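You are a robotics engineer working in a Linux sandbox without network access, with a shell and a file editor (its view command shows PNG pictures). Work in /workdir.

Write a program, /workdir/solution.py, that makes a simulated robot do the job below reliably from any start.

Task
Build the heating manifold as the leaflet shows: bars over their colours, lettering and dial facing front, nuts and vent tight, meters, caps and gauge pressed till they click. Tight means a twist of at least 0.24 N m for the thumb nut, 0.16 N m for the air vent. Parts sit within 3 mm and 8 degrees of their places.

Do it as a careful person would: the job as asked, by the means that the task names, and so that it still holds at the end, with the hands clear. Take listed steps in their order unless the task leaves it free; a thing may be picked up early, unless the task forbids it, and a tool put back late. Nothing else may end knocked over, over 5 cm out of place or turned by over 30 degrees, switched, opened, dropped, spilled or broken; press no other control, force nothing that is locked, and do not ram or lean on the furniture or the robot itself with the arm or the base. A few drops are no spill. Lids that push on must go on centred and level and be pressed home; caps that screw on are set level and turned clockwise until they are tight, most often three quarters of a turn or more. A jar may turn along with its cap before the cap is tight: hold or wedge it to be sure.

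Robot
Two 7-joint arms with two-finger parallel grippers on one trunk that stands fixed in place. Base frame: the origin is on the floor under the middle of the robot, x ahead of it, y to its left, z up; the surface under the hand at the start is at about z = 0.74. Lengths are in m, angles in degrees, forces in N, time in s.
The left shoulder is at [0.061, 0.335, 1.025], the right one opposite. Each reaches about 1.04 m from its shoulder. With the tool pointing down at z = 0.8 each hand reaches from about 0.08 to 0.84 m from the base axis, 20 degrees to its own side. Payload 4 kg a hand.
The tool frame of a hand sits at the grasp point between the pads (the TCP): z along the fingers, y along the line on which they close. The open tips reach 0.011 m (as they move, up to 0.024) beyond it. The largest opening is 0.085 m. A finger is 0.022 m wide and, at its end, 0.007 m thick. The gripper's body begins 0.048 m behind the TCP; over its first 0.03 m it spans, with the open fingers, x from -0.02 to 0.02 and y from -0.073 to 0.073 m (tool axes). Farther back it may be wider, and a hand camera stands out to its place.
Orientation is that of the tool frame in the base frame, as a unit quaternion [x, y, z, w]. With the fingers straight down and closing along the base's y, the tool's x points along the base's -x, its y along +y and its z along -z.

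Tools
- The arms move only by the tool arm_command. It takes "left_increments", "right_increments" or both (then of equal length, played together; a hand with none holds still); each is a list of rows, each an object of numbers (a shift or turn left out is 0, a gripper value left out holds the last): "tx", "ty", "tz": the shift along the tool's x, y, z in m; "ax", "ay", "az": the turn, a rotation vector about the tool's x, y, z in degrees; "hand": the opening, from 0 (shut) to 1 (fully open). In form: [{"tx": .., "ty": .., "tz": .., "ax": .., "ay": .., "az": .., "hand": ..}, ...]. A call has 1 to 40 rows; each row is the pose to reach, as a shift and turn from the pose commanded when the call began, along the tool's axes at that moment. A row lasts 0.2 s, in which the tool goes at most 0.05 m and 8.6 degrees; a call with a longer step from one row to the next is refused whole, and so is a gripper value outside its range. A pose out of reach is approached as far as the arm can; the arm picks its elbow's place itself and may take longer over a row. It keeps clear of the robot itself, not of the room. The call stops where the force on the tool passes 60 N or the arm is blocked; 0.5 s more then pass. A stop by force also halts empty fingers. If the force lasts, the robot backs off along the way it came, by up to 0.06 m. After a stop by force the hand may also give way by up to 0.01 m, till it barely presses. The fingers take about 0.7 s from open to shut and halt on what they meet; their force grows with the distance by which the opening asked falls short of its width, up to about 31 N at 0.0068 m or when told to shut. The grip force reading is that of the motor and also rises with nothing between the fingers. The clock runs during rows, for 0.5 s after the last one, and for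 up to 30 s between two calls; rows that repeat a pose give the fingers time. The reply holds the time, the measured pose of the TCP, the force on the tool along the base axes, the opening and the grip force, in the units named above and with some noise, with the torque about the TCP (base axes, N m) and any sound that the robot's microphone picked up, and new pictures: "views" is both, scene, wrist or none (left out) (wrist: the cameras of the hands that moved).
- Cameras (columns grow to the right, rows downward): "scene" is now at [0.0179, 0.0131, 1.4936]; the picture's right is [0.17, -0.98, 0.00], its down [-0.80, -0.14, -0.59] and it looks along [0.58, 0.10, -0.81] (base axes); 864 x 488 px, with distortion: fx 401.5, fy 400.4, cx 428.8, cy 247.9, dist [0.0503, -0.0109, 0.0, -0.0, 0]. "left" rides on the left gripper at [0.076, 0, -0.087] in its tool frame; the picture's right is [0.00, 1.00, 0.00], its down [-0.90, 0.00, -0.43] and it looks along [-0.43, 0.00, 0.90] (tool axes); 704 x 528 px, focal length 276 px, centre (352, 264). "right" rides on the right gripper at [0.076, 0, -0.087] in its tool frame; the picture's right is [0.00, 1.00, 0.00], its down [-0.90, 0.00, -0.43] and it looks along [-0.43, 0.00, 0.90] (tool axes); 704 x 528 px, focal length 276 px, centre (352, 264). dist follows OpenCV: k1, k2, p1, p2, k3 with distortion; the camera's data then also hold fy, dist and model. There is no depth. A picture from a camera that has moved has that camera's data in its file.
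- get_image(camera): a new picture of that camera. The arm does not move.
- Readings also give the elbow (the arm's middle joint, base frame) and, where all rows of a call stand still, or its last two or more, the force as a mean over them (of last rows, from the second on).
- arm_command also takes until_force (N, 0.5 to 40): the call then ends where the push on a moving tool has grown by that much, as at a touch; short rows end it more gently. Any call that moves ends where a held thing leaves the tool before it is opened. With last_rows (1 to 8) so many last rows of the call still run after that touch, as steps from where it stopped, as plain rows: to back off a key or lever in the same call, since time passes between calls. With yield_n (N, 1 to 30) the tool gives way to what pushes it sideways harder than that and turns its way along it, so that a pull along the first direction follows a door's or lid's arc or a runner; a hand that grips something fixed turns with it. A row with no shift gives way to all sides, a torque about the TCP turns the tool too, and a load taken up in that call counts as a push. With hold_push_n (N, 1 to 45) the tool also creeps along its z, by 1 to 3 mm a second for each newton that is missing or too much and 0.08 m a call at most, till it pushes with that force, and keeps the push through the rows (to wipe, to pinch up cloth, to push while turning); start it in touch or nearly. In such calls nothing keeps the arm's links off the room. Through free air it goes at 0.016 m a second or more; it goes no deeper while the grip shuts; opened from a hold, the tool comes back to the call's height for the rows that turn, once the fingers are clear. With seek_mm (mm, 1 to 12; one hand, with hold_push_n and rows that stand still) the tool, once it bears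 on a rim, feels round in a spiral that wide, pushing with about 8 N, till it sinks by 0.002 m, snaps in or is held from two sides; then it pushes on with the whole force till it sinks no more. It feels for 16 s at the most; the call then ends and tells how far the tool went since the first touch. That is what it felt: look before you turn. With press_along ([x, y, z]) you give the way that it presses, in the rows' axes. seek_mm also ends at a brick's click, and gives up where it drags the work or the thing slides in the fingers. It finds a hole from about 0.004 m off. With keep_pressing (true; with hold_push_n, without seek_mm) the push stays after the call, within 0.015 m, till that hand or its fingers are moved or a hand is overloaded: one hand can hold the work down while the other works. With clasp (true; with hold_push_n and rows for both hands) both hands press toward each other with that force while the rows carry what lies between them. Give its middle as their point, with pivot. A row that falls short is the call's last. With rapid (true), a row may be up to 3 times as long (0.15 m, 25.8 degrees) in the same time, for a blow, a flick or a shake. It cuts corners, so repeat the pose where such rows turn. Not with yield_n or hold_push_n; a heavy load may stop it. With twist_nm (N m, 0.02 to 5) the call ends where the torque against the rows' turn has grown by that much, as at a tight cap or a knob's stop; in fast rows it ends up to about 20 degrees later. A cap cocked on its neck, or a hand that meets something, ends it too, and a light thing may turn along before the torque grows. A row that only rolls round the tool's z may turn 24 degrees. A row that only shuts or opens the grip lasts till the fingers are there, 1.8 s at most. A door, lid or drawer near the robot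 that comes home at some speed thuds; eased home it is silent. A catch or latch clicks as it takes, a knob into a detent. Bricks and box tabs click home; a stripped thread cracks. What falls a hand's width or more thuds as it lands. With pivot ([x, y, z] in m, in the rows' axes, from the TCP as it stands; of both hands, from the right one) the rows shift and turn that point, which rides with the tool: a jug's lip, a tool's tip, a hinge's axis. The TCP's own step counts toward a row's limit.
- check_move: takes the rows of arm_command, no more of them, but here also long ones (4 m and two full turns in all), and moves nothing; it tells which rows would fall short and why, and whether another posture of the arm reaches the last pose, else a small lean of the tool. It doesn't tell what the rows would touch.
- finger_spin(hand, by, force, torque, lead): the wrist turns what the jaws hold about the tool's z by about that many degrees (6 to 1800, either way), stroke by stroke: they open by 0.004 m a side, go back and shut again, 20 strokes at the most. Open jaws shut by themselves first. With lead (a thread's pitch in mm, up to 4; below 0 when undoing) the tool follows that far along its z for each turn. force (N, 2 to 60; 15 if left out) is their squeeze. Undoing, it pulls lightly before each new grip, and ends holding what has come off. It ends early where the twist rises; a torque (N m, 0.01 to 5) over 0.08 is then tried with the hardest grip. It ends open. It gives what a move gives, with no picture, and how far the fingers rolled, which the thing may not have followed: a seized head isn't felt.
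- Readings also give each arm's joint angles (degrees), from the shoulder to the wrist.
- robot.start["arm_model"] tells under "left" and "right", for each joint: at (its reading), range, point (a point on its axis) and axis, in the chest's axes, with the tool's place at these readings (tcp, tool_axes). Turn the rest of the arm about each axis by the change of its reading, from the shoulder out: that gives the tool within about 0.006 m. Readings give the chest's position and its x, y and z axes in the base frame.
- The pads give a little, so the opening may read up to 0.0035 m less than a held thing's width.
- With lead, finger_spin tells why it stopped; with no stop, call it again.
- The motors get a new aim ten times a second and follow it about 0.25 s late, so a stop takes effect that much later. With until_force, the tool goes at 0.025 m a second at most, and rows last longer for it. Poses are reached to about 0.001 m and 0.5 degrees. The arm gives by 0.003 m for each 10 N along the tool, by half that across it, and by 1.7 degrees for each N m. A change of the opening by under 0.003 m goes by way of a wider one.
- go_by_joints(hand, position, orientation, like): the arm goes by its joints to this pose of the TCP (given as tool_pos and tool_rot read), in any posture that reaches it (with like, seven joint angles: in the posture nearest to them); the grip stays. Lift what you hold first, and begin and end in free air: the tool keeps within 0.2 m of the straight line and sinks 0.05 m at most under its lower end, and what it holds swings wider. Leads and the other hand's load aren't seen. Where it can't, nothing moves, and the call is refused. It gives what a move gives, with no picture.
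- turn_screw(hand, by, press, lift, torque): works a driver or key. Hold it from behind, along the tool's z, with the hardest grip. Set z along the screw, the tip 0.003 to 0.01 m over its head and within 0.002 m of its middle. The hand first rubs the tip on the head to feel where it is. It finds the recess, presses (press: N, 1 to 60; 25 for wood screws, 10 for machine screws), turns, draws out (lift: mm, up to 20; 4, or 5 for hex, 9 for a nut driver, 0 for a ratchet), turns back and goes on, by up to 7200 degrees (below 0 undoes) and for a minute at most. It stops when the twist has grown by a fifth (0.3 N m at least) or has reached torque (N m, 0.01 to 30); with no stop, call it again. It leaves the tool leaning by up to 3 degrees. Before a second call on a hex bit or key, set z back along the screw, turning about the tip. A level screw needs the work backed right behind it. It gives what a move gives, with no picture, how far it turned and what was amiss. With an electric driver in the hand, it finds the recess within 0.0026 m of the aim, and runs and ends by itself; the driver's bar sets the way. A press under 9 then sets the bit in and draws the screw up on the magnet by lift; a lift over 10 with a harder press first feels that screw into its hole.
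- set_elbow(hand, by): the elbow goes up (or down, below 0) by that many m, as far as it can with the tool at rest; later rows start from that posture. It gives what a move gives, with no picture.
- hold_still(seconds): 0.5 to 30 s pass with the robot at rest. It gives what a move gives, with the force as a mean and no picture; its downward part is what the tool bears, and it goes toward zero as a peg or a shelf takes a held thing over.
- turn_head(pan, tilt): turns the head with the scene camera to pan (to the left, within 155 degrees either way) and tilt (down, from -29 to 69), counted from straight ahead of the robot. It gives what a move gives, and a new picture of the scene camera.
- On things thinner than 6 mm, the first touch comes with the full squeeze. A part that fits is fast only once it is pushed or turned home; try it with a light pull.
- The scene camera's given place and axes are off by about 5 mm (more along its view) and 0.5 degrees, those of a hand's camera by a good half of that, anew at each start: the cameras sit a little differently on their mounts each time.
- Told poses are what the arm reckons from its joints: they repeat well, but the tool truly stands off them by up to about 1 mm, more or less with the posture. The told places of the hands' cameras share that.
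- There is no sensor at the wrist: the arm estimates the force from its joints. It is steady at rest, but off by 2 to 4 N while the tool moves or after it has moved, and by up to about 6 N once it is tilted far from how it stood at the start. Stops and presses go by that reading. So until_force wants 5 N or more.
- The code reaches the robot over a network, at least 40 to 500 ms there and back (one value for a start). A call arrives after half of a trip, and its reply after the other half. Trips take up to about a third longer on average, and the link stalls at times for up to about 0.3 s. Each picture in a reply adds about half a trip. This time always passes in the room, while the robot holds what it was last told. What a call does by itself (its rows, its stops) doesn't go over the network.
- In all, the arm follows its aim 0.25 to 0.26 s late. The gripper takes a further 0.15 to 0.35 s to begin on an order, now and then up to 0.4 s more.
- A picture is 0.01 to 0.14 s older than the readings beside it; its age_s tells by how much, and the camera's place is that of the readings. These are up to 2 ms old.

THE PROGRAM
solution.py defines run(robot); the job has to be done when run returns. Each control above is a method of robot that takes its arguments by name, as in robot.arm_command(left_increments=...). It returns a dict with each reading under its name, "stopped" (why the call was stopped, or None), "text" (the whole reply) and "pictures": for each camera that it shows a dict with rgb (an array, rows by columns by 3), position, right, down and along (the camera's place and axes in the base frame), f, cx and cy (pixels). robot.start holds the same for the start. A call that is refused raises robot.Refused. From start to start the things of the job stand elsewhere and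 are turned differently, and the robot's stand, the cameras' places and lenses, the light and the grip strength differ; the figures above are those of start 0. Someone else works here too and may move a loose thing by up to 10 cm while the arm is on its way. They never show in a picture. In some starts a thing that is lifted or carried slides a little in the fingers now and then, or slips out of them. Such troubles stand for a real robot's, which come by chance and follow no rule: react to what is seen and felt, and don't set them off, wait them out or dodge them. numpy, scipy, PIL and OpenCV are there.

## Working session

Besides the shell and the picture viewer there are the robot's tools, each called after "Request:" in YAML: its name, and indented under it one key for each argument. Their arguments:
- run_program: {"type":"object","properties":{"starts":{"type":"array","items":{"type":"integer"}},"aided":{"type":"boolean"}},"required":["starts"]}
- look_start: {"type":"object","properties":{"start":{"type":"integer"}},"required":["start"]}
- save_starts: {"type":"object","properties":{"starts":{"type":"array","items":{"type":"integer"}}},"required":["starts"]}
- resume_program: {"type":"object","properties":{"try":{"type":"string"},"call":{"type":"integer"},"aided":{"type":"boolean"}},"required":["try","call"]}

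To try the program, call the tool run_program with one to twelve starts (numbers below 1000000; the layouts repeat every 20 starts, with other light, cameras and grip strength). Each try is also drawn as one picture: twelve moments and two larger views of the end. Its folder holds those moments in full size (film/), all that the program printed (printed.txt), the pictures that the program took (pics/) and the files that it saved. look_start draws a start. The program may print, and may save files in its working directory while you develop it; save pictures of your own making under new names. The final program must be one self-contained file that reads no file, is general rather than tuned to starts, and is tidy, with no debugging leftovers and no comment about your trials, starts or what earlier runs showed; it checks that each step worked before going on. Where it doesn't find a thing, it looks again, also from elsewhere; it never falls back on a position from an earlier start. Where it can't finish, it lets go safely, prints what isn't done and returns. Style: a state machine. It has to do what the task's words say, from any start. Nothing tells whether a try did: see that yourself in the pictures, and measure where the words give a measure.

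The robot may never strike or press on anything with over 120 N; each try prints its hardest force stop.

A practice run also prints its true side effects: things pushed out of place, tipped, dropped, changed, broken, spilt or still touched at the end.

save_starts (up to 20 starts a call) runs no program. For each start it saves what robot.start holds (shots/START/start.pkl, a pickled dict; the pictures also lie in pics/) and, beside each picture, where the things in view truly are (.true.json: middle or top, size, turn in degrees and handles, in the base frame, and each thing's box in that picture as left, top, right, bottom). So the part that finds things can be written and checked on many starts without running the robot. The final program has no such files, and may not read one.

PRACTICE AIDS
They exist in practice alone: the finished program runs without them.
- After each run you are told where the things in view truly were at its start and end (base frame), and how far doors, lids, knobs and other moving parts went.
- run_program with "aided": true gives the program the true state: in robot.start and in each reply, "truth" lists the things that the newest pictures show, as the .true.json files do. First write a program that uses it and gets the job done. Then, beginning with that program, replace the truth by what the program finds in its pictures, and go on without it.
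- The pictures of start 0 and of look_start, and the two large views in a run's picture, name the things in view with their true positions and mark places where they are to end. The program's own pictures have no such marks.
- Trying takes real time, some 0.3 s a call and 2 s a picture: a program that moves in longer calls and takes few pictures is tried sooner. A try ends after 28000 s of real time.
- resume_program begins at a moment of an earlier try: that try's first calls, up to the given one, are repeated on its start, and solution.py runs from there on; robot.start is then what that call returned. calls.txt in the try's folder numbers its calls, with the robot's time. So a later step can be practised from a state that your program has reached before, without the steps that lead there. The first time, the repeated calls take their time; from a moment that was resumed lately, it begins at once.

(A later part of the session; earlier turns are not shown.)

```bash
cd /workdir && ls -la . src dev runs
```

```text
.:
total 60
drwxr-xr-x  8 agent agent  4096 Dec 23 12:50 .
drwxr-xr-x 22 root  root   4096 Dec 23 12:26 ..
drwxr-xr-x  2 agent agent  4096 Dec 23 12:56 dev
drwxr-xr-x  2 agent agent  4096 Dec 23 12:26 pics
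drwxr-xr-x 19 agent agent  4096 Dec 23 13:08 runs
drwxr-xr-x 22 agent agent  4096 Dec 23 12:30 shots
-rw-r--r--  1 agent agent 24091 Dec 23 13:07 solution.py
drwxr-xr-x  2 agent agent  4096 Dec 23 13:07 src
drwxr-xr-x  3 agent agent  4096 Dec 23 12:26 start0

dev:
total 19084
drwxr-xr-x 2 agent agent    4096 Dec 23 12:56 .
drwxr-xr-x 8 agent agent    4096 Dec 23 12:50 ..
-rw-r--r-- 1 agent agent 1191475 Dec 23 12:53 a.png
-rw-r--r-- 1 agent agent 1144406 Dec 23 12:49 b.png
-rw-r--r-- 1 agent agent    2427 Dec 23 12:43 ba.py
-rw-r--r-- 1 agent agent 2944703 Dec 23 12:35 c.png
-rw-r--r-- 1 agent agent     478 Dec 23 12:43 cal0.pkl
-rw-r--r-- 1 agent agent     806 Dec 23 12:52 cal1.pkl
-rw-r--r-- 1 agent agent    1247 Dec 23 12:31 geo.py
-rw-r--r-- 1 agent agent    3622 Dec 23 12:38 klib.py
-rw-r--r-- 1 agent agent 2404696 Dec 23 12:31 m0.png
-rw-r--r-- 1 agent agent 2444940 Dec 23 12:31 m1.png
-rw-r--r-- 1 agent agent 4285695 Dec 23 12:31 m2.png
-rw-r--r-- 1 agent agent 2448062 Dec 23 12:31 m3.png
-rw-r--r-- 1 agent agent 2598169 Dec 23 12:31 m4.png
-rw-r--r-- 1 agent agent    1753 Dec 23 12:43 meas.py
-rw-r--r-- 1 agent agent    1254 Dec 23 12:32 mlib.py
-rw-r--r-- 1 agent agent     731 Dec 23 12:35 mont.py
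-rw-r--r-- 1 agent agent    2340 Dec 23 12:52 t1.py
-rw-r--r-- 1 agent agent    2250 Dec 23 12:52 t2.py
-rw-r--r-- 1 agent agent    3190 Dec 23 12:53 t3.py
-rw-r--r-- 1 agent agent    1953 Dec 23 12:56 t4.py
-rw-r--r-- 1 agent agent    6023 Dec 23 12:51 vis0.py

runs:
total 76
drwxr-xr-x 19 agent agent 4096 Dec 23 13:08 .
drwxr-xr-x  8 agent agent 4096 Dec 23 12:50 ..
drwxr-xr-x  3 agent agent 4096 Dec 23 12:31 002_start4
drwxr-xr-x  4 agent agent 4096 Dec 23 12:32 003_start0
drwxr-xr-x  4 agent agent 4096 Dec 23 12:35 004_start0
drwxr-xr-x  4 agent agent 4096 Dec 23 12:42 005_start0
drwxr-xr-x  4 agent agent 4096 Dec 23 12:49 006_start0
drwxr-xr-x  4 agent agent 4096 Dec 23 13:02 007_start0
drwxr-xr-x  4 agent agent 4096 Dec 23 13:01 007_start2
drwxr-xr-x  4 agent agent 4096 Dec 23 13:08 008_start1
drwxr-xr-x  4 agent agent 4096 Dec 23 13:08 008_start10
drwxr-xr-x  4 agent agent 4096 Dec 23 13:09 008_start12
drwxr-xr-x  4 agent agent 4096 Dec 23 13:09 008_start14
drwxr-xr-x  4 agent agent 4096 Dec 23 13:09 008_start16
drwxr-xr-x  4 agent agent 4096 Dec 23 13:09 008_start19
drwxr-xr-x  4 agent agent 4096 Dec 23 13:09 008_start3
drwxr-xr-x  4 agent agent 4096 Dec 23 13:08 008_start4
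drwxr-xr-x  4 agent agent 4096 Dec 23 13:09 008_start5
drwxr-xr-x  4 agent agent 4096 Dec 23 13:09 008_start7

src:
total 40
drwxr-xr-x 2 agent agent 4096 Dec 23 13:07 .
drwxr-xr-x 8 agent agent 4096 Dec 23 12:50 ..
-rw-r--r-- 1 agent agent 6691 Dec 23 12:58 a_geom.py
-rw-r--r-- 1 agent agent 2926 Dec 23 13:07 b_parts.py
-rw-r--r-- 1 agent agent 5218 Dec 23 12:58 c_vision.py
-rw-r--r-- 1 agent agent 8241 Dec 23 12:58 d_arm.py
```

```bash
cd /workdir && cat src/a_geom.py src/b_parts.py
```

```text
import copy
import itertools
from functools import lru_cache

import cv2
import numpy as np
from scipy.spatial.transform import Rotation

# ----------------------------------------------------------------------------
# Poses. Lengths are in mm and angles in degrees; a pose is a 4 x 4 matrix.
# ----------------------------------------------------------------------------

inv = np.linalg.inv
norm = np.linalg.norm


def pose(x=0.0, y=0.0, z=0.0, yaw=0.0, pitch=0.0, roll=0.0):
    a, b, c = np.radians([yaw, pitch, roll])
    ca, sa, cb, sb, cc, sc = np.cos(a), np.sin(a), np.cos(b), np.sin(b), np.cos(c), np.sin(c)
    return np.array([[ca * cb, ca * sb * sc - sa * cc, ca * sb * cc + sa * sc, x],
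                     [sa * cb, sa * sb * sc + ca * cc, sa * sb * cc - ca * sc, y],
                     [-sb, cb * sc, cb * cc, z],
                     [0.0, 0.0, 0.0, 1.0]])


def frame(matrix, position):
    result = np.eye(4)
    result[:3, :3] = matrix
    result[:3, 3] = position
    return result


def carry(place, points):
    return np.asarray(points, float) @ place[:3, :3].T + place[:3, 3]


def raised(place, height):
    return pose(z=height) @ place


def wrap(angle):
    return (angle + 180.0) % 360.0 - 180.0


def heading(vector):
    return np.degrees(np.arctan2(vector[1], vector[0]))


def yaw_of(place):
    return heading(place[:2, 1]) - 90.0


def tilt_of(place):
    return np.degrees(np.arccos(np.clip(place[2, 2], -1.0, 1.0)))


def apart(a, b):
    """Level distance between two poses."""
    return norm(a[:2, 3] - b[:2, 3])


# ----------------------------------------------------------------------------
# Shapes: unions of convex prisms, for edge matching, hiding and clearance.
# ----------------------------------------------------------------------------

def circle(radius, x=0.0, y=0.0, sides=24, first=0.0):
    angles = np.radians(first + np.arange(sides) * 360.0 / sides)
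    return np.c_[x + radius * np.cos(angles), y + radius * np.sin(angles)]


def hexagon(across, x=0.0, y=0.0, first=0.0):
    return circle(across / np.sqrt(3.0), x, y, 6, first)


def rectangle(length, width, x=0.0, y=0.0):
    return np.array([[-1, -1], [1, -1], [1, 1], [-1, 1]]) * [length / 2, width / 2] + [x, y]


ALONG_X = frame([[0, 0, 1], [1, 0, 0], [0, 1, 0]], 0)   # outline in (y, z), drawn along x
ALONG_Y = frame([[1, 0, 0], [0, 0, -1], [0, 1, 0]], 0)  # outline in (x, z), drawn along -y


class Prism:
    """An outline drawn from `low` to `high`; `marks` are further outlines on its top."""

    def __init__(self, outline, low, high, marks=(), place=np.eye(4), step=2.5):
        outline = cv2.convexHull(np.float32(outline))[:, 0].astype(float)
        count = len(outline)
        sides = np.roll(outline, -1, 0) - outline
        normals = np.c_[sides[:, 1], -sides[:, 0], np.zeros(count)] / norm(sides, axis=1)[:, None]
        offsets = np.r_[(normals[:, :2] * outline).sum(1), high, -low]
        self.normals = np.r_[normals, [[0, 0, 1], [0, 0, -1]]] @ place[:3, :3].T
        self.offsets = offsets + self.normals @ place[:3, 3]
        self.corners = carry(place, [(*p, z) for p in outline for z in (low, high)])
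        top, bottom = count, count + 1
        lines = []
        for i, (a, b) in enumerate(zip(outline, np.roll(outline, -1, 0))):
            lines += [((*a, high), (*b, high), i, top, True), ((*a, low), (*b, low), i, bottom, True),
                      ((*a, low), (*a, high), i, (i - 1) % count, count <= 6)]
        for mark in marks:
            lines += [((*a, high), (*b, high), top, top, True) for a, b in zip(mark, np.roll(mark, -1, 0))]
        points, tangents, faces, creases = [], [], [], []
        for a, b, one, other, crease in lines:
            run = np.subtract(b, a)
            pieces = max(1, round(norm(run) / step))
            points.append(a + run * ((np.arange(pieces) + 0.5) / pieces)[:, None])
            tangents += [run / norm(run)] * pieces
            faces += [(one, other)] * pieces
            creases += [crease] * pieces
        self.points = carry(place, np.vstack(points))
        self.tangents = np.array(tangents) @ place[:3, :3].T
        self.faces, self.creases = np.array(faces), np.array(creases)

    def moved(self, place):
        other = copy.copy(self)
        other.normals = self.normals @ place[:3, :3].T
        other.offsets = self.offsets + other.normals @ place[:3, 3]
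        other.corners, other.points = carry(place, self.corners), carry(place, self.points)
        other.tangents = self.tangents @ place[:3, :3].T
        return other


class Shape:
    """`drawn` prisms give edges to match; `plain` ones only hide things and take up room."""

    def __init__(self, drawn, plain=()):
        self.drawn, self.plain = list(drawn), list(plain)
        prisms = self.drawn + self.plain
        self.normals = np.vstack([p.normals for p in prisms])
        self.offsets = np.concatenate([p.offsets for p in prisms])
        self.firsts = np.cumsum([0] + [len(p.offsets) for p in prisms[:-1]])
        self.corners = np.vstack([p.corners for p in prisms])
        self.skin = np.vstack([self.corners] + [p.points for p in prisms])
        self.radius = norm(self.corners, axis=1).max()

    def joined(self, other, place):
        return Shape(self.drawn + [p.moved(place) for p in other.drawn],
                     self.plain + [p.moved(place) for p in other.plain])

    def edges(self, eye):
        """Points and directions of the edges that show from `eye`."""
        points, tangents = [], []
        for prism in self.drawn:
            front = (prism.normals @ eye > prism.offsets)[prism.faces]
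            shown = (front[:, 0] ^ front[:, 1]) | (prism.creases & front.all(1))
            points.append(prism.points[shown])
            tangents.append(prism.tangents[shown])
        points, tangents = np.vstack(points), np.vstack(tangents)
        free = ~self.hides(eye, points, -0.15)
        return points[free], tangents[free]

    def hides(self, eye, points, margin):
        """Which of the points the shape, grown by `margin`, hides from `eye`."""
        slope = (points - eye) @ self.normals.T
        slope[slope == 0] = 1e-9
        share = (self.offsets + margin - self.normals @ eye) / slope
        enter = np.maximum.reduceat(np.where(slope < 0, share, 0.0), self.firsts, 1)
        leave = np.minimum.reduceat(np.where(slope > 0, share, 1.0), self.firsts, 1)
        return (np.maximum(enter, 0.0) < np.minimum(leave, 1.0)).any(1)

    def gap(self, points):
        """A lower bound of each point's distance from the shape; below 0 inside."""
        return np.maximum.reduceat(points @ self.normals.T - self.offsets, self.firsts, 1).min(1)


# ----------------------------------------------------------------------------
# The parts of the kit and the gripper
# ----------------------------------------------------------------------------

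BENCH_Z = 740.0          # about; measured once the bracket is found
ROW_Y = 45.0             # the bars lie this far before and behind the bracket's middle
STUD_X = 125.0
PORT_X = (-78.0, -28.0, 22.0, 76.0)
CRADLE_Z = 39.6          # the bars' underside above the bench
BAR_SIDE = 32.0
STAND_Z = 27.8           # the same on their stand
RACK_Z = 5.0             # floor of the rack's holes


def bracket_shape():
    stripes = [rectangle(220.3, 40.3, 0, side * ROW_Y) for side in (1, -1)]
    prisms = [Prism(rectangle(298.5, 162.8), 2.5, 12, stripes, step=4)]
    for x in (STUD_X, -STUD_X):
        prisms += [Prism(circle(3.8, x, sides=12), 67.5, 97.7), Prism(hexagon(13.8, x, first=30), 12, 67.5)]
        for y in (ROW_Y, -ROW_Y):
            outlines = [rectangle(45.8, CRADLE_Z - 12, y, (CRADLE_Z + 12) / 2)]
            post = np.array([(16.5, 12), (22.9, 12), (22.9, 60), (19.9, 60), (16.5, 50)])
            outlines += [post * [side, 1] + [y, 0] for side in (1, -1)]
            prisms += [Prism(outline, x - 8.9, x + 8.9, place=ALONG_X, step=4) for outline in outlines]
    return Shape(prisms)


def bar_shape():
    prisms = [Prism(rectangle(272, 31.2), 0, 30.8, step=5)]
    for x, (outer, inner) in zip(PORT_X, [(12.9, 9.25)] * 3 + [(11.25, 6.8)]):
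        prisms.append(Prism(circle(outer, x), 30.8, 43.3, [circle(inner, x)]))
    for side in (1, -1):
        prisms.append(Prism(circle(20, 0, 15.8, 16), *sorted((side * 136, side * 145.4)), place=ALONG_X, step=6))
    return Shape(prisms, [Prism(rectangle(312, 26), 3, 28, step=12), Prism(rectangle(116, 16, -28), -20, 0, step=12)])


def gripper_tip(width):
    """How far the finger tips reach beyond the TCP at this opening."""
    return np.sqrt(57.15 ** 2 - (width / 2 - 5.4) ** 2) - 32.9


@lru_cache(maxsize=None)
def gripper_shape(width):
    tip, y = gripper_tip(width), width / 2
    prisms = [Prism(rectangle(40, 80), -100, -47, step=12), Prism(circle(42, sides=8), -260, -97, step=30),
              Prism(rectangle(36, 32, 82), -120, -81, step=12), Prism(rectangle(70, 110, 45), -220, -128, step=30)]
    for side in (1, -1):
        for half, outline in ((11, [(y, tip), (y + 7, tip), (y + 7, tip - 38), (y, tip - 38)]),
                              (8, [(y + 7, tip - 6), (y + 13, tip - 6), (y + 13, tip - 42), (y + 7, tip - 42)]),
                              (14, [(y, tip - 37), (y + 14, tip - 38), (y + 31, tip - 45), (69, tip - 100), (y, -70)]),
                              (19.5, [(y + 1, tip - 44), (y + 12, tip - 44), (22, -85), (6, -85)])):
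            prisms.append(Prism(np.array(outline) * [side, 1], -half, half, place=ALONG_X, step=8))
    return Shape([], prisms)


BRACKET_SHAPE = bracket_shape()
BAR_SHAPE = bar_shape()
```

```bash
cd /workdir && cat src/c_vision.py src/d_arm.py; tail -70 solution.py
```

```text
# ----------------------------------------------------------------------------
# Pictures, and matching shapes to their edges
# ----------------------------------------------------------------------------

def sample(image, pixels):
    pixels = np.float32(pixels)
    return cv2.remap(image, pixels[..., 0], pixels[..., 1], cv2.INTER_LINEAR, borderMode=cv2.BORDER_CONSTANT)


def camera_place(picture):
    axes = Rotation.from_matrix(np.array([picture["right"], picture["down"], picture["along"]]).T)
    return frame(axes.as_matrix(), 1000 * np.array(picture["position"]))


class View:
    """A picture, the place of its camera, and the shapes known to stand in the way."""

    def __init__(self, picture, place, tool=None, blockers=()):
        self.rgb = np.ascontiguousarray(picture["rgb"], np.uint8)
        self.place, self.tool, self.blockers = place, tool, list(blockers)
        self.focal = np.array([picture["f"], picture.get("fy", picture["f"])])
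        self.centre = np.array([picture["cx"], picture["cy"]]) - 0.5
        self.dist = np.array(picture.get("dist", np.zeros(5)), float)
        self.size = np.array(self.rgb.shape[1::-1])
        self.lab = cv2.GaussianBlur(cv2.cvtColor(np.float32(self.rgb) / 255, cv2.COLOR_RGB2Lab), (0, 0), 0.6)
        logs = np.log(cv2.GaussianBlur(np.float32(self.rgb), (0, 0), 0.7) + 4)
        self.tints = np.dstack([logs[..., 0] - logs[..., 1], logs[..., 2] - logs[..., 1], logs.mean(2)])

    def pixels(self, points):
        """Pixels of points given in the camera's frame."""
        flat = points[..., :2] / np.maximum(points[..., 2:], 1.0)
        if self.dist.any():
            r2 = np.minimum((flat ** 2).sum(-1, keepdims=True), 4.0)
            flat = flat * (1 + r2 * (self.dist[0] + r2 * (self.dist[1] + r2 * self.dist[4])))
        return self.centre + self.focal * flat

    def sees(self, points, blockers=()):
        """Pixels of points given in the camera's frame, and which of them are in plain sight."""
        pixels = self.pixels(points)
        shown = (points[:, 2] > 10) & (pixels > 3).all(1) & (pixels < self.size - 4).all(1)
        for shape, place in self.blockers + list(blockers):
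            relative = inv(place) @ self.place
            shown[shown] = ~shape.hides(relative[:3, 3], carry(relative, points[shown]), 1.0)
        return pixels, shown

    def outline(self, shape, relative, blockers=()):
        """The visible edge points of a shape at `relative` to the camera, their pixels and normals."""
        points, tangents = shape.edges(inv(relative)[:3, 3])
        pixels, shown = self.sees(carry(relative, points), blockers)
        points, tangents, pixels = points[shown], tangents[shown], pixels[shown]
        run = self.pixels(carry(relative, points + 0.5 * tangents)) - pixels
        return points, pixels, run[:, ::-1] * [1, -1] / np.maximum(norm(run, axis=1), 1e-9)[:, None]

    def nearest_edges(self, pixels, normals, reach):
        """How far along each normal the picture has an edge, and how clear it is (0 to 1)."""
        steps = np.arange(-reach - 1, reach + 1.01, 0.5)
        profile = sample(self.lab, pixels[:, None] + steps[None, :, None] * normals[:, None])
        slope = norm(profile[:, 2:] - profile[:, :-2], axis=2)
        middle, steps = slope[:, 1:-1], steps[2:-2]
        peak = (middle >= slope[:, :-2]) & (middle >= slope[:, 2:])
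        best = np.argmax(peak * middle * np.exp(-(steps / reach) ** 2), 1)
        rows = np.arange(len(best))
        a, b, c = slope[rows, best], slope[rows, best + 1], slope[rows, best + 2]
        offsets = steps[best] + 0.25 * (a - c) / np.minimum(a - 2 * b + c, -1e-6)
        return np.clip(offsets, -reach, reach), peak[rows, best] * b * b / (b * b + 9)


def align(shape, terms, spread, reaches=(4, 3, 2, 1.5, 1.5), blockers=()):
    """Fit unknowns x so that the shape's edges lie on those of the pictures.

    Each term is a view and a function of x that gives the shape's pose in its camera's frame.
    Returns x and the share of the edges that found a match.
    """
    x, weights = np.zeros(len(spread)), 1 / np.array(spread, float) ** 2
    for reach in reaches:
        slopes, offsets, clear = [], [], []
        for view, relative in terms:
            points, pixels, normals = view.outline(shape, relative(x), blockers)
            if len(points):
                offset, clearness = view.nearest_edges(pixels, normals, reach)
                shifts = [view.pixels(carry(relative(x + 0.01 * unit), points)) - pixels for unit in np.eye(len(x))]
                slopes.append((np.array(shifts) * normals).sum(2).T / 0.01)
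                offsets.append(offset)
                clear.append(clearness)
        if sum(map(len, offsets)) < 12:
            return x, 0.0
        slopes, offsets, clear = np.vstack(slopes), np.concatenate(offsets), np.concatenate(clear)
        step = np.zeros(len(x))
        for _ in range(6):
            weighted = slopes.T * (clear / (1 + ((offsets - slopes @ step) / (0.3 * reach)) ** 2))
            step = np.linalg.solve(weighted @ slopes + np.diag(weights), weighted @ offsets - weights * x)
        x = x + step
    return x, np.mean(clear * (np.abs(offsets - slopes @ step) < 1.2))


# ----------------------------------------------------------------------------
# The arms
# ----------------------------------------------------------------------------

DOWN = pose(pitch=180)   # fingers down; at yaw 0 the hand camera is on the robot's side
MOUNT = pose(76.3, 0, -86.5, pitch=-25.5) @ pose(yaw=90)   # the hand camera in the tool frame, as told
FULL_OPENING = 85.0
FARTHEST, NEAREST = 722.0, 270.0   # of the wrist from the shoulder
CRUISE = 215.0                     # TCP above the bench, clear of the finished manifold


class Setback(Exception):
    """A step did not go as planned."""


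def tool_pose(x, y, z, yaw, lean=0.0, roll=0.0):
    """With a lean above 0 the fingers point away from the camera's side."""
    return pose(x, y, z, yaw, -lean, roll) @ DOWN


class Arm:
    def __init__(self, robot, side):
        self.robot, self.side = robot, side
        self.sign = 1 if side == "left" else -1
        model = robot.start["arm_model"][side]
        chest = frame(np.array(robot.start["chest axes"]).T, 1000 * np.array(robot.start["chest position"]))
        self.shoulder, elbow, wrist, tcp = carry(chest, 1000 * np.array([*model["point"][1::2], model["tcp"]]))
        self.upper, self.fore, self.hand = norm(elbow - self.shoulder), norm(wrist - elbow), norm(tcp - wrist)
        self.mount = MOUNT
        self.parked = False
        self.read(robot.start)

    def read(self, reply):
        self.reply = reply
        rotation = Rotation.from_quat(reply[self.side + "_tool_rot"])
        self.tool = frame(rotation.as_matrix(), 1000 * np.array(reply[self.side + "_tool_pos"]))
        self.width = 1000 * reply[self.side + "_gripper_width"]
        self.joints = reply[self.side + "_joint angles"]
        return reply

    def call(self, control, **arguments):
        try:
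            return self.read(getattr(self.robot, control)(**arguments))
        except self.robot.Refused as refusal:
            raise Setback(f"{control} was refused: {refusal}")

    def view(self):
        """The hand camera's picture of the last reply."""
        picture = self.reply["pictures"][self.side]
        tool = frame((camera_place(picture) @ inv(MOUNT))[:3, :3], self.tool[:3, 3])
        return View(picture, tool @ self.mount, tool, [(gripper_shape(round(self.width)), tool)])

    # -- reach

    def wrist(self, tool):
        return tool[:3, 3] - self.hand * tool[:3, 2] - self.shoulder

    def winding(self, tool):
        """The hand's yaw from the arm's plane, 0 to 360; the last joint's stop lies at 0."""
        return (yaw_of(tool) - heading(self.wrist(tool))) % 360

    def within_reach(self, tool, about=None):
        """The pose tilted about a point (the TCP) just enough to be reached, and that tilt."""
        about = tool[:3, 3] if about is None else about
        outward = pose(*about, heading(about - self.shoulder))
        for tilt in np.arange(0, 50, 0.25):
            tilted = outward @ pose(pitch=-tilt) @ inv(outward) @ tool
            if norm(self.wrist(tilted)) <= FARTHEST:
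                break
        return tilted, tilt

    # -- motion

    def follow(self, poses, opening=None, **options):
        """Go through the poses, one row each."""
        while poses:
            rows = []
            for tool in poses[:40]:
                step = inv(self.tool) @ tool
                turn = Rotation.from_matrix(step[:3, :3]).as_rotvec(degrees=True)
                if norm(turn) > 160:
                    break
                rows.append(dict(zip(("tx", "ty", "tz", "ax", "ay", "az"), map(float, [*step[:3, 3] / 1000, *turn]))))
                if opening is not None:
                    rows[-1]["hand"] = float(opening / FULL_OPENING)
            poses = poses[len(rows):]
            extras = {key: value for key, value in options.items() if key != "views" or not poses}
            self.parked = False
            if self.call("arm_command", **{self.side + "_increments": rows}, **extras)["stopped"]:
                break
        return self.reply

    def course(self, stops, speed):
        """Poses from here through the stops (x, y, z, yaw, lean, roll), easing in and out of each leg."""
        here = self.coordinates(self.tool, 180 - self.sign * self.joints[6])
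        poses = []
        for stop in stops:
            change = stop - here
            rows = max(norm(change[:3]) / speed, norm(change[3:]) / 7.0)
            if rows > 0.02 or not poses and stop is stops[-1]:
                paces = np.ones(int(np.ceil(rows + 0.8)))
                paces[[0, -1]] = 0.6
                poses += [tool_pose(*(here + share * change)) for share in np.cumsum(paces) / paces.sum()]
            here = stop
        return poses

    def coordinates(self, tool, winding=None):
        """x, y, z, yaw, lean and roll of a pose, with the yaw counted so as not to cross the joint's stop."""
        yaw, pitch, roll = Rotation.from_matrix((tool @ DOWN)[:3, :3]).as_euler("ZYX", degrees=True)
        near = heading(self.wrist(tool)) + (self.winding(tool) if winding is None else winding)
        return np.array([*tool[:3, 3], near + wrap(yaw - near), -pitch, roll])

    def travel(self, target, height, speed=42.0, via=None, **options):
        """Up to `height`, across and down to the target, tilting where the reach asks for it."""
        here, there = self.coordinates(self.tool, 180 - self.sign * self.joints[6]), self.coordinates(target)
        stops = [np.r_[here[:2], max(height, here[2]), here[3:]]]
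        if via is not None:
            stops += [np.r_[via, height, here[3:]], np.r_[via, height, there[3:]]]
        stops += [np.r_[there[:2], max(height, there[2]), there[3:]], there]
        poses = [self.within_reach(tool)[0] for tool in self.course(stops, speed)]
        return self.expect_free(self.follow(self.thinned(poses), **options))

    def thinned(self, poses):
        """The same way with a further row wherever a step is too long for one."""
        result = [self.tool]
        for tool in poses:
            last = result[-1]
            turn = Rotation.from_matrix(last[:3, :3].T @ tool[:3, :3]).as_rotvec()
            count = int(max(np.degrees(norm(turn)) / 8.0, norm(tool[:3, 3] - last[:3, 3]) / 46.0)) + 1
            result += [frame(last[:3, :3] @ Rotation.from_rotvec(turn * k / count).as_matrix(),
                             last[:3, 3] + (tool[:3, 3] - last[:3, 3]) * k / count) for k in range(1, count + 1)]
        return result[1:]

    def line(self, target, speed=20.0, **options):
        """Straight to the target."""
        here = self.coordinates(self.tool, 180 - self.sign * self.joints[6])
        there = self.coordinates(target)
        there[3] = here[3] + wrap(there[3] - here[3])
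        return self.follow(self.course([there], speed), **options)

    @staticmethod
    def expect_free(reply):
        if reply["stopped"]:
            raise Setback(reply["stopped"])
        return reply

    def grip(self, opening, **options):
        return self.follow([self.tool], opening, **options)

    def raise_elbow(self):
        """Bring the elbow back above the line from shoulder to wrist, away from walls."""
        if abs(self.joints[2]) < 20:
            return
        wrist = self.wrist(self.tool)
        reach = norm(wrist)
        bend = np.degrees(np.arccos((reach ** 2 - self.upper ** 2 - self.fore ** 2) / (2 * self.upper * self.fore)))
        lift = np.degrees(np.arccos(wrist[2] / reach)
                          - np.arccos((reach ** 2 + self.upper ** 2 - self.fore ** 2) / (2 * reach * self.upper)))
        like = [-self.sign * heading(wrist), lift, 0, bend, 0, 180 - lift - bend,
                self.sign * (180 - self.winding(self.tool))]
        self.call("go_by_joints", hand=self.side, position=(self.tool[:3, 3] / 1000).tolist(),
                  orientation=Rotation.from_matrix(self.tool[:3, :3]).as_quat().tolist(), like=list(map(float, like)))

    def park(self, **options):
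        """Wait high at the arm's own side, with open fingers."""
        if options or not self.parked:
            rest = tool_pose(390, self.sign * 390, BENCH_Z + 300, 180)
            self.travel(rest, BENCH_Z + CRUISE + 30, opening=FULL_OPENING, **options)
            self.parked = True



    def thinned(self, poses):
        """The same way with a further row wherever a step is too long for one."""
        result = [self.tool]
        for tool in poses:
            last = result[-1]
            turn = Rotation.from_matrix(last[:3, :3].T @ tool[:3, :3]).as_rotvec()
            count = int(max(np.degrees(norm(turn)) / 8.0, norm(tool[:3, 3] - last[:3, 3]) / 46.0)) + 1
            result += [frame(last[:3, :3] @ Rotation.from_rotvec(turn * k / count).as_matrix(),
                             last[:3, 3] + (tool[:3, 3] - last[:3, 3]) * k / count) for k in range(1, count + 1)]
        return result[1:]

    def line(self, target, speed=20.0, **options):
        """Straight to the target."""
        here = self.coordinates(self.tool, 180 - self.sign * self.joints[6])
        there = self.coordinates(target)
        there[3] = here[3] + wrap(there[3] - here[3])
        return self.follow(self.course([there], speed), **options)

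    @staticmethod
    def expect_free(reply):
        if reply["stopped"]:
            raise Setback(reply["stopped"])
        return reply

    def grip(self, opening, **options):
        return self.follow([self.tool], opening, **options)

    def raise_elbow(self):
        """Bring the elbow back above the line from shoulder to wrist, away from walls."""
        if abs(self.joints[2]) < 20:
            return
        wrist = self.wrist(self.tool)
        reach = norm(wrist)
        bend = np.degrees(np.arccos((reach ** 2 - self.upper ** 2 - self.fore ** 2) / (2 * self.upper * self.fore)))
        lift = np.degrees(np.arccos(wrist[2] / reach)
                          - np.arccos((reach ** 2 + self.upper ** 2 - self.fore ** 2) / (2 * reach * self.upper)))
        like = [-self.sign * heading(wrist), lift, 0, bend, 0, 180 - lift - bend,
                self.sign * (180 - self.winding(self.tool))]
        self.call("go_by_joints", hand=self.side, position=(self.tool[:3, 3] / 1000).tolist(),
                  orientation=Rotation.from_matrix(self.tool[:3, :3]).as_quat().tolist(), like=list(map(float, like)))

    def park(self, **options):
        """Wait high at the arm's own side, with open fingers."""
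        if options or not self.parked:
            rest = tool_pose(390, self.sign * 390, BENCH_Z + 300, 180)
            self.travel(rest, BENCH_Z + CRUISE + 30, opening=FULL_OPENING, **options)
            self.parked = True


import pickle
def run(robot):
    L=[]
    A={s:Arm(robot,s) for s in ('left','right')}
    def keep(a,tag):
        p=dict(a.reply['pictures'][a.side]); L.append((tag,a.side,p,a.tool.copy(),a.width,a.reply.get('truth')))
    for a in A.values():
        a.park(views='wrist'); keep(a,'park'); a.raise_elbow()
    r=robot.turn_head(pan=0,tilt=52); L.append(('scene','scene',r['pictures']['scene'],None,None,r['truth']))
    b=[t for t in r['truth']+robot.start['truth'] if t['name']=='manifold bracket'][0]; B=np.array(b['centre'])*1000
    for a in A.values():
        a.travel(tool_pose(720,a.sign*270,990,180,-15),990,views='wrist'); keep(a,'back')
        az=heading(B-a.shoulder)
        for rel,lean in ((60,0),(120,20),(180,-20),(240,20),(300,0)):
            T=tool_pose(B[0],B[1],B[2]-15,az+rel,lean)
            T=T@pose(-(-20 if lean<0 else 0),0,-160)
            T=a.within_reach(T)[0]
            a.travel(T,900,views='wrist'); keep(a,'cal')
        a.park()
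    pickle.dump(L,open('survey.pkl','wb'))
```

View /workdir/start0/pics/000_scene.png

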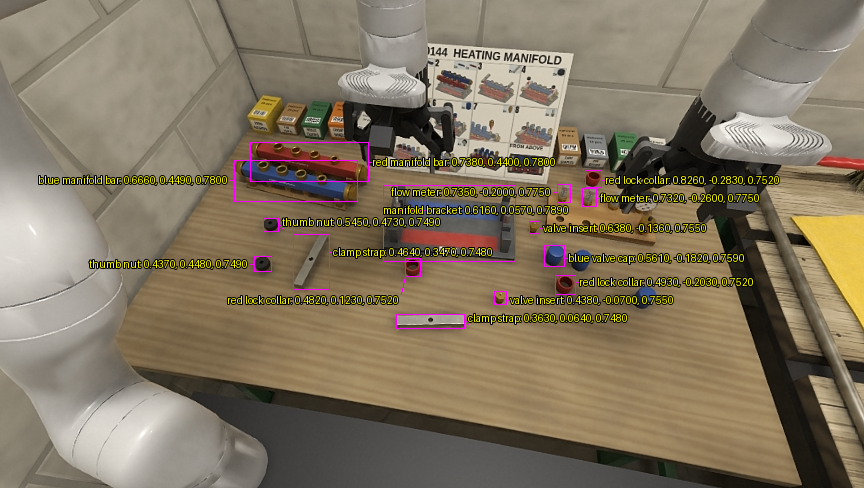

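```bash
cd /workdir && cat dev/mont.py dev/meas.py dev/geo.py; sed -n 1,200p dev/vis0.py | tail -50; ls runs/008_start1 runs/008_start1/pics | head -40; cat runs/008_start1/calls.txt | head -30
```

```text
import cv2,glob,numpy as np,sys,os
def mont(fs,out,cols=3,flip=True,crop=None,scale=1):
    ims=[]
    for f in fs:
        im=cv2.imread(f)
        if crop: im=im[crop[1]:crop[3],crop[0]:crop[2]]
        if flip: im=im[::-1,::-1]
        im=cv2.resize(im,None,fx=scale,fy=scale,interpolation=cv2.INTER_CUBIC if scale>1 else cv2.INTER_AREA).copy()
        cv2.putText(im,os.path.basename(f)[:-4],(5,20),0,0.6,(0,255,255),2); ims.append(im)
    H=max(i.shape[0] for i in ims);W=max(i.shape[1] for i in ims)
    ims=[np.pad(i,((0,H-i.shape[0]),(0,W-i.shape[1]),(0,0))) for i in ims]
    while len(ims)%cols: ims.append(np.zeros_like(ims[0]))
    cv2.imwrite(out,np.vstack([np.hstack(ims[i:i+cols]) for i in range(0,len(ims),cols)]))
import sys,pickle; sys.path.insert(0,'dev')
from ba import *
CAL=pickle.load(open('dev/cal0.pkl','rb'))
def pic(run,n,h):
    return corr(load(f'runs/{run}/pics/{n:03d}_{h}.png'),CAL[h,'cam'])
def ortho(p,o,ex,ey,xr,yr,s=4,tick=10,label=''):
    xs=np.arange(xr[0]*s,xr[1]*s+1)/s; ys=np.arange(yr[1]*s,yr[0]*s-1,-1)/s
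    X,Y=np.meshgrid(xs,ys)
    P=np.array(o)+(X[...,None]*np.array(ex)+Y[...,None]*np.array(ey))/1000
    uv=proj(p,P.reshape(-1,3)).reshape(*X.shape,2).astype(np.float32)
    im=cv2.remap(np.ascontiguousarray(p['rgb'][:,:,::-1]),uv[...,0],uv[...,1],cv2.INTER_CUBIC)
    im=np.clip(255*(im/255.)**0.75,0,255).astype(np.uint8)
    ov=im.copy()
    for x in range(int(np.ceil(xr[0]/tick))*tick,xr[1]+1,tick):
        u=int((x-xr[0])*s); cv2.line(ov,(u,0),(u,im.shape[0]),(0,255,0),1)
    for y in range(int(np.ceil(yr[0]/tick))*tick,yr[1]+1,tick):
        v=int((yr[1]-y)*s); cv2.line(ov,(0,v),(im.shape[1],v),(0,255,0),1)
    im=cv2.addWeighted(im,0.75,ov,0.25,0)
    for x in range(int(np.ceil(xr[0]/tick))*tick,xr[1]+1,tick):
        cv2.putText(im,str(x),(int((x-xr[0])*s)-8,im.shape[0]-4),0,0.35,(0,255,255),1)
    for y in range(int(np.ceil(yr[0]/tick))*tick,yr[1]+1,tick):
        cv2.putText(im,str(y),(0,int((yr[1]-y)*s)+4),0,0.35,(0,255,255),1)
    cv2.putText(im,label,(30,14),0,0.5,(255,255,0),1)
    return im
def axes(yaw):
    a=np.radians(yaw); return np.array([np.cos(a),np.sin(a),0]),np.array([-np.sin(a),np.cos(a),0]),np.array([0,0,1.])
def stack(rows,out):
    R=[]
    for r in rows:
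        H=max(i.shape[0] for i in r); R.append(np.hstack([np.pad(i,((0,H-i.shape[0]),(0,4),(0,0))) for i in r]))
    W=max(i.shape[1] for i in R)
    cv2.imwrite(out,np.vstack([np.pad(i,((0,4),(0,W-i.shape[1]),(0,0))) for i in R]))
import numpy as np, cv2, json, pickle
from scipy.spatial.transform import Rotation as Rot
def camR(p): return np.array([p['right'],p['down'],p['along']],float)
def rays(p,uv):
    uv=np.atleast_2d(np.array(uv,float))
    x=(uv[:,0]-p['cx'])/p['f']; y=(uv[:,1]-p['cy'])/p.get('fy',p['f'])
    if 'dist' in p:
        k=p['dist']; x0,y0=x.copy(),y.copy()
        for _ in range(10):
            r2=x*x+y*y; s=1+k[0]*r2+k[1]*r2*r2+k[4]*r2**3
            x=x0/s; y=y0/s
    return np.c_[x,y,np.ones_like(x)]@camR(p)
def onz(p,uv,z):
    d=rays(p,uv); o=np.array(p['position'],float)
    return o+d*((z-o[2])/d[:,2])[:,None]
def proj(p,P):
    c=(np.atleast_2d(P)-np.array(p['position']))@camR(p).T
    x=c[:,0]/c[:,2]; y=c[:,1]/c[:,2]
    if 'dist' in p:
        k=p['dist']; r2=x*x+y*y; s=1+k[0]*r2+k[1]*r2*r2+k[4]*r2**3
        x=x*s;y=y*s
    return np.c_[p['cx']+p['f']*x,p['cy']+p.get('fy',p['f'])*y]
def load(path):
    p=json.load(open(path.replace('.png','.json'))); p['rgb']=cv2.imread(path)[:,:,::-1].copy(); return p
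def tri(ps,uvs):
    A=np.zeros((3,3));b=np.zeros(3)
    for p,uv in zip(ps,uvs):
        d=rays(p,uv)[0]; d/=np.linalg.norm(d); M=np.eye(3)-np.outer(d,d); A+=M; b+=M@np.array(p['position'])
    return np.linalg.solve(A,b)
    return x,np.mean(w*(np.abs(e)<1.0)),np.median(np.abs(e))
def draw(view,items,scale=3,crop=None):
    im=cv2.resize(view.rgb[:,:,::-1],None,fx=scale,fy=scale,interpolation=cv2.INTER_CUBIC).copy(); U=[]
    for shape,rel,own in items:
        _,uv,_=outline(view,shape,rel,own); U.append(uv)
        for u in (uv+0.5)*scale-0.5: cv2.circle(im,tuple(np.round(u*16).astype(int)),12,(0,255,0),-1,cv2.LINE_AA,4)
    if crop is not None:
        U=np.vstack(U); lo=np.maximum((U.min(0)-crop)*scale,0).astype(int); hi=((U.max(0)+crop)*scale).astype(int); im=im[lo[1]:hi[1],lo[0]:hi[0]]
    return im
def toolpose(l,h): return frame(Rotation.from_quat(l[h+'_tool_rot']).as_matrix(),np.array(l[h+'_tool_pos'])*1000)
def campose(p): return frame(Rotation.from_matrix(np.array([p['right'],p['down'],p['along']]).T).as_matrix(),np.array(p['position'])*1000)
A=np.radians(25.5)
MOUNT=frame(np.array([[0,1,0],[-np.cos(A),0,-np.sin(A)],[-np.sin(A),0,np.cos(A)]]).T,[76.3,0,-86.5])
def bracket(zt=8,sx=110,sy=46,sw=40,studx=125):
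    d=[Prism(rectangle(300,164),0,zt,marks=[rectangle(2*sx,sw,0,s*sy) for s in (1,-1)],step=4)]
    p=[]
    for s in (1,-1):
        d+=[Prism(circle(4,s*studx,sides=12),68,98),Prism(hexagon(16,s*studx,first=30),zt,68)]
        p+=[Prism(rectangle(22,48,s*125,t*46),zt,60,step=8) for t in (1,-1)]
    return Shape(d,p)
from scipy.spatial import cKDTree
def dimfit(build,d0,dspread,terms,spread,reaches=(6,4,3,2,1.5,1.5,1.2)):
    """terms: (view, key, rel, own); build(dims)->{key:Shape}"""
    names=list(d0); nd=len(names); x=np.zeros(len(spread)+nd); sp=np.r_[spread,[dspread]*nd]; ns=len(spread)
    def shapes(x): return build(**{k:d0[k]+x[ns+i] for i,k in enumerate(names)})
    allp=lambda s:np.vstack([p.points for p in s.drawn])
    for reach in reaches:
        S=shapes(x); D=[]
        for i in range(nd):
            for sg in (1,-1):
                e=np.zeros(len(x)); e[ns+i]=0.003*sg; S2=shapes(x+e)
                if all(len(allp(S2[k]))==len(allp(S[k])) for k in S): break
            D.append({k:(allp(S2[k])-allp(S[k]))*sg if len(allp(S2[k]))==len(allp(S[k])) else 0*allp(S[k]) for k in S})
        tr={k:cKDTree(allp(S[k])) for k in S}
        J=[];r=[];w=[]
        for view,k,rel,own in terms:
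            pts,uv,n=outline(view,S[k],rel(x),own)
            if len(pts)==0: continue
            off,st=nearest(view,uv,n,reach); idx=tr[k].query(pts)[1]
            a=[((view.pixels(carry(rel(x+0.01*e),pts))-uv)*n).sum(1)/0.01 for e in np.eye(len(x))[:ns]]
            a+=[np.clip(((view.pixels(carry(rel(x),pts+d[k][idx]))-uv)*n).sum(1)/0.003,-8,8) for d in D]
            J.append(np.array(a).T); r.append(off); w.append(st)
        J=np.vstack(J);r=np.concatenate(r);w=np.concatenate(w); d=np.zeros(len(x))
        for _ in range(6):
            e=r-J@d; ww=w/(1+(e/(0.25*reach))**2)
            d=np.linalg.solve((J.T*ww)@J+np.diag(1/sp**2),(J.T*ww)@r-x/sp**2)
        x+=d
    e=r-J@d
    print('q',np.mean(w*(np.abs(e)<1.0)).round(2),np.median(np.abs(e)).round(2),{k:round(float(d0[k]+x[ns+i]),2) for i,k in enumerate(names)})
    return x,shapes(x)
runs/008_start1:
calls.txt
film
film.png
pics
printed.txt
solution.py
survey.pkl

runs/008_start1/pics:
000_left.json
000_left.png
000_right.json
000_right.png
000_scene.json
000_scene.png
003_left.json
003_left.png
006_right.json
006_right.png
007_scene.json
007_scene.png
008_left.json
008_left.png
009_left.json
009_left.png
011_left.json
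011_left.png
012_left.json
012_left.png
014_left.json
014_left.png
015_left.json
015_left.png
018_right.json
018_right.png
020_right.json
020_right.png
021_right.json
021_right.png
1 5.3 s arm_command
2 7.0 s arm_command
3 12.4 s arm_command
4 14.0 s arm_command
5 15.4 s turn_head
6 18.4 s arm_command
7 23.8 s arm_command
8 26.9 s arm_command
9 30.3 s arm_command
10 33.5 s arm_command
11 36.5 s arm_command
12 40.8 s arm_command
13 43.7 s arm_command
14 47.2 s arm_command
15 50.2 s arm_command
16 53.3 s arm_command
17 56.3 s arm_command
18 59.5 s arm_command
19 65.5 s arm_command
```

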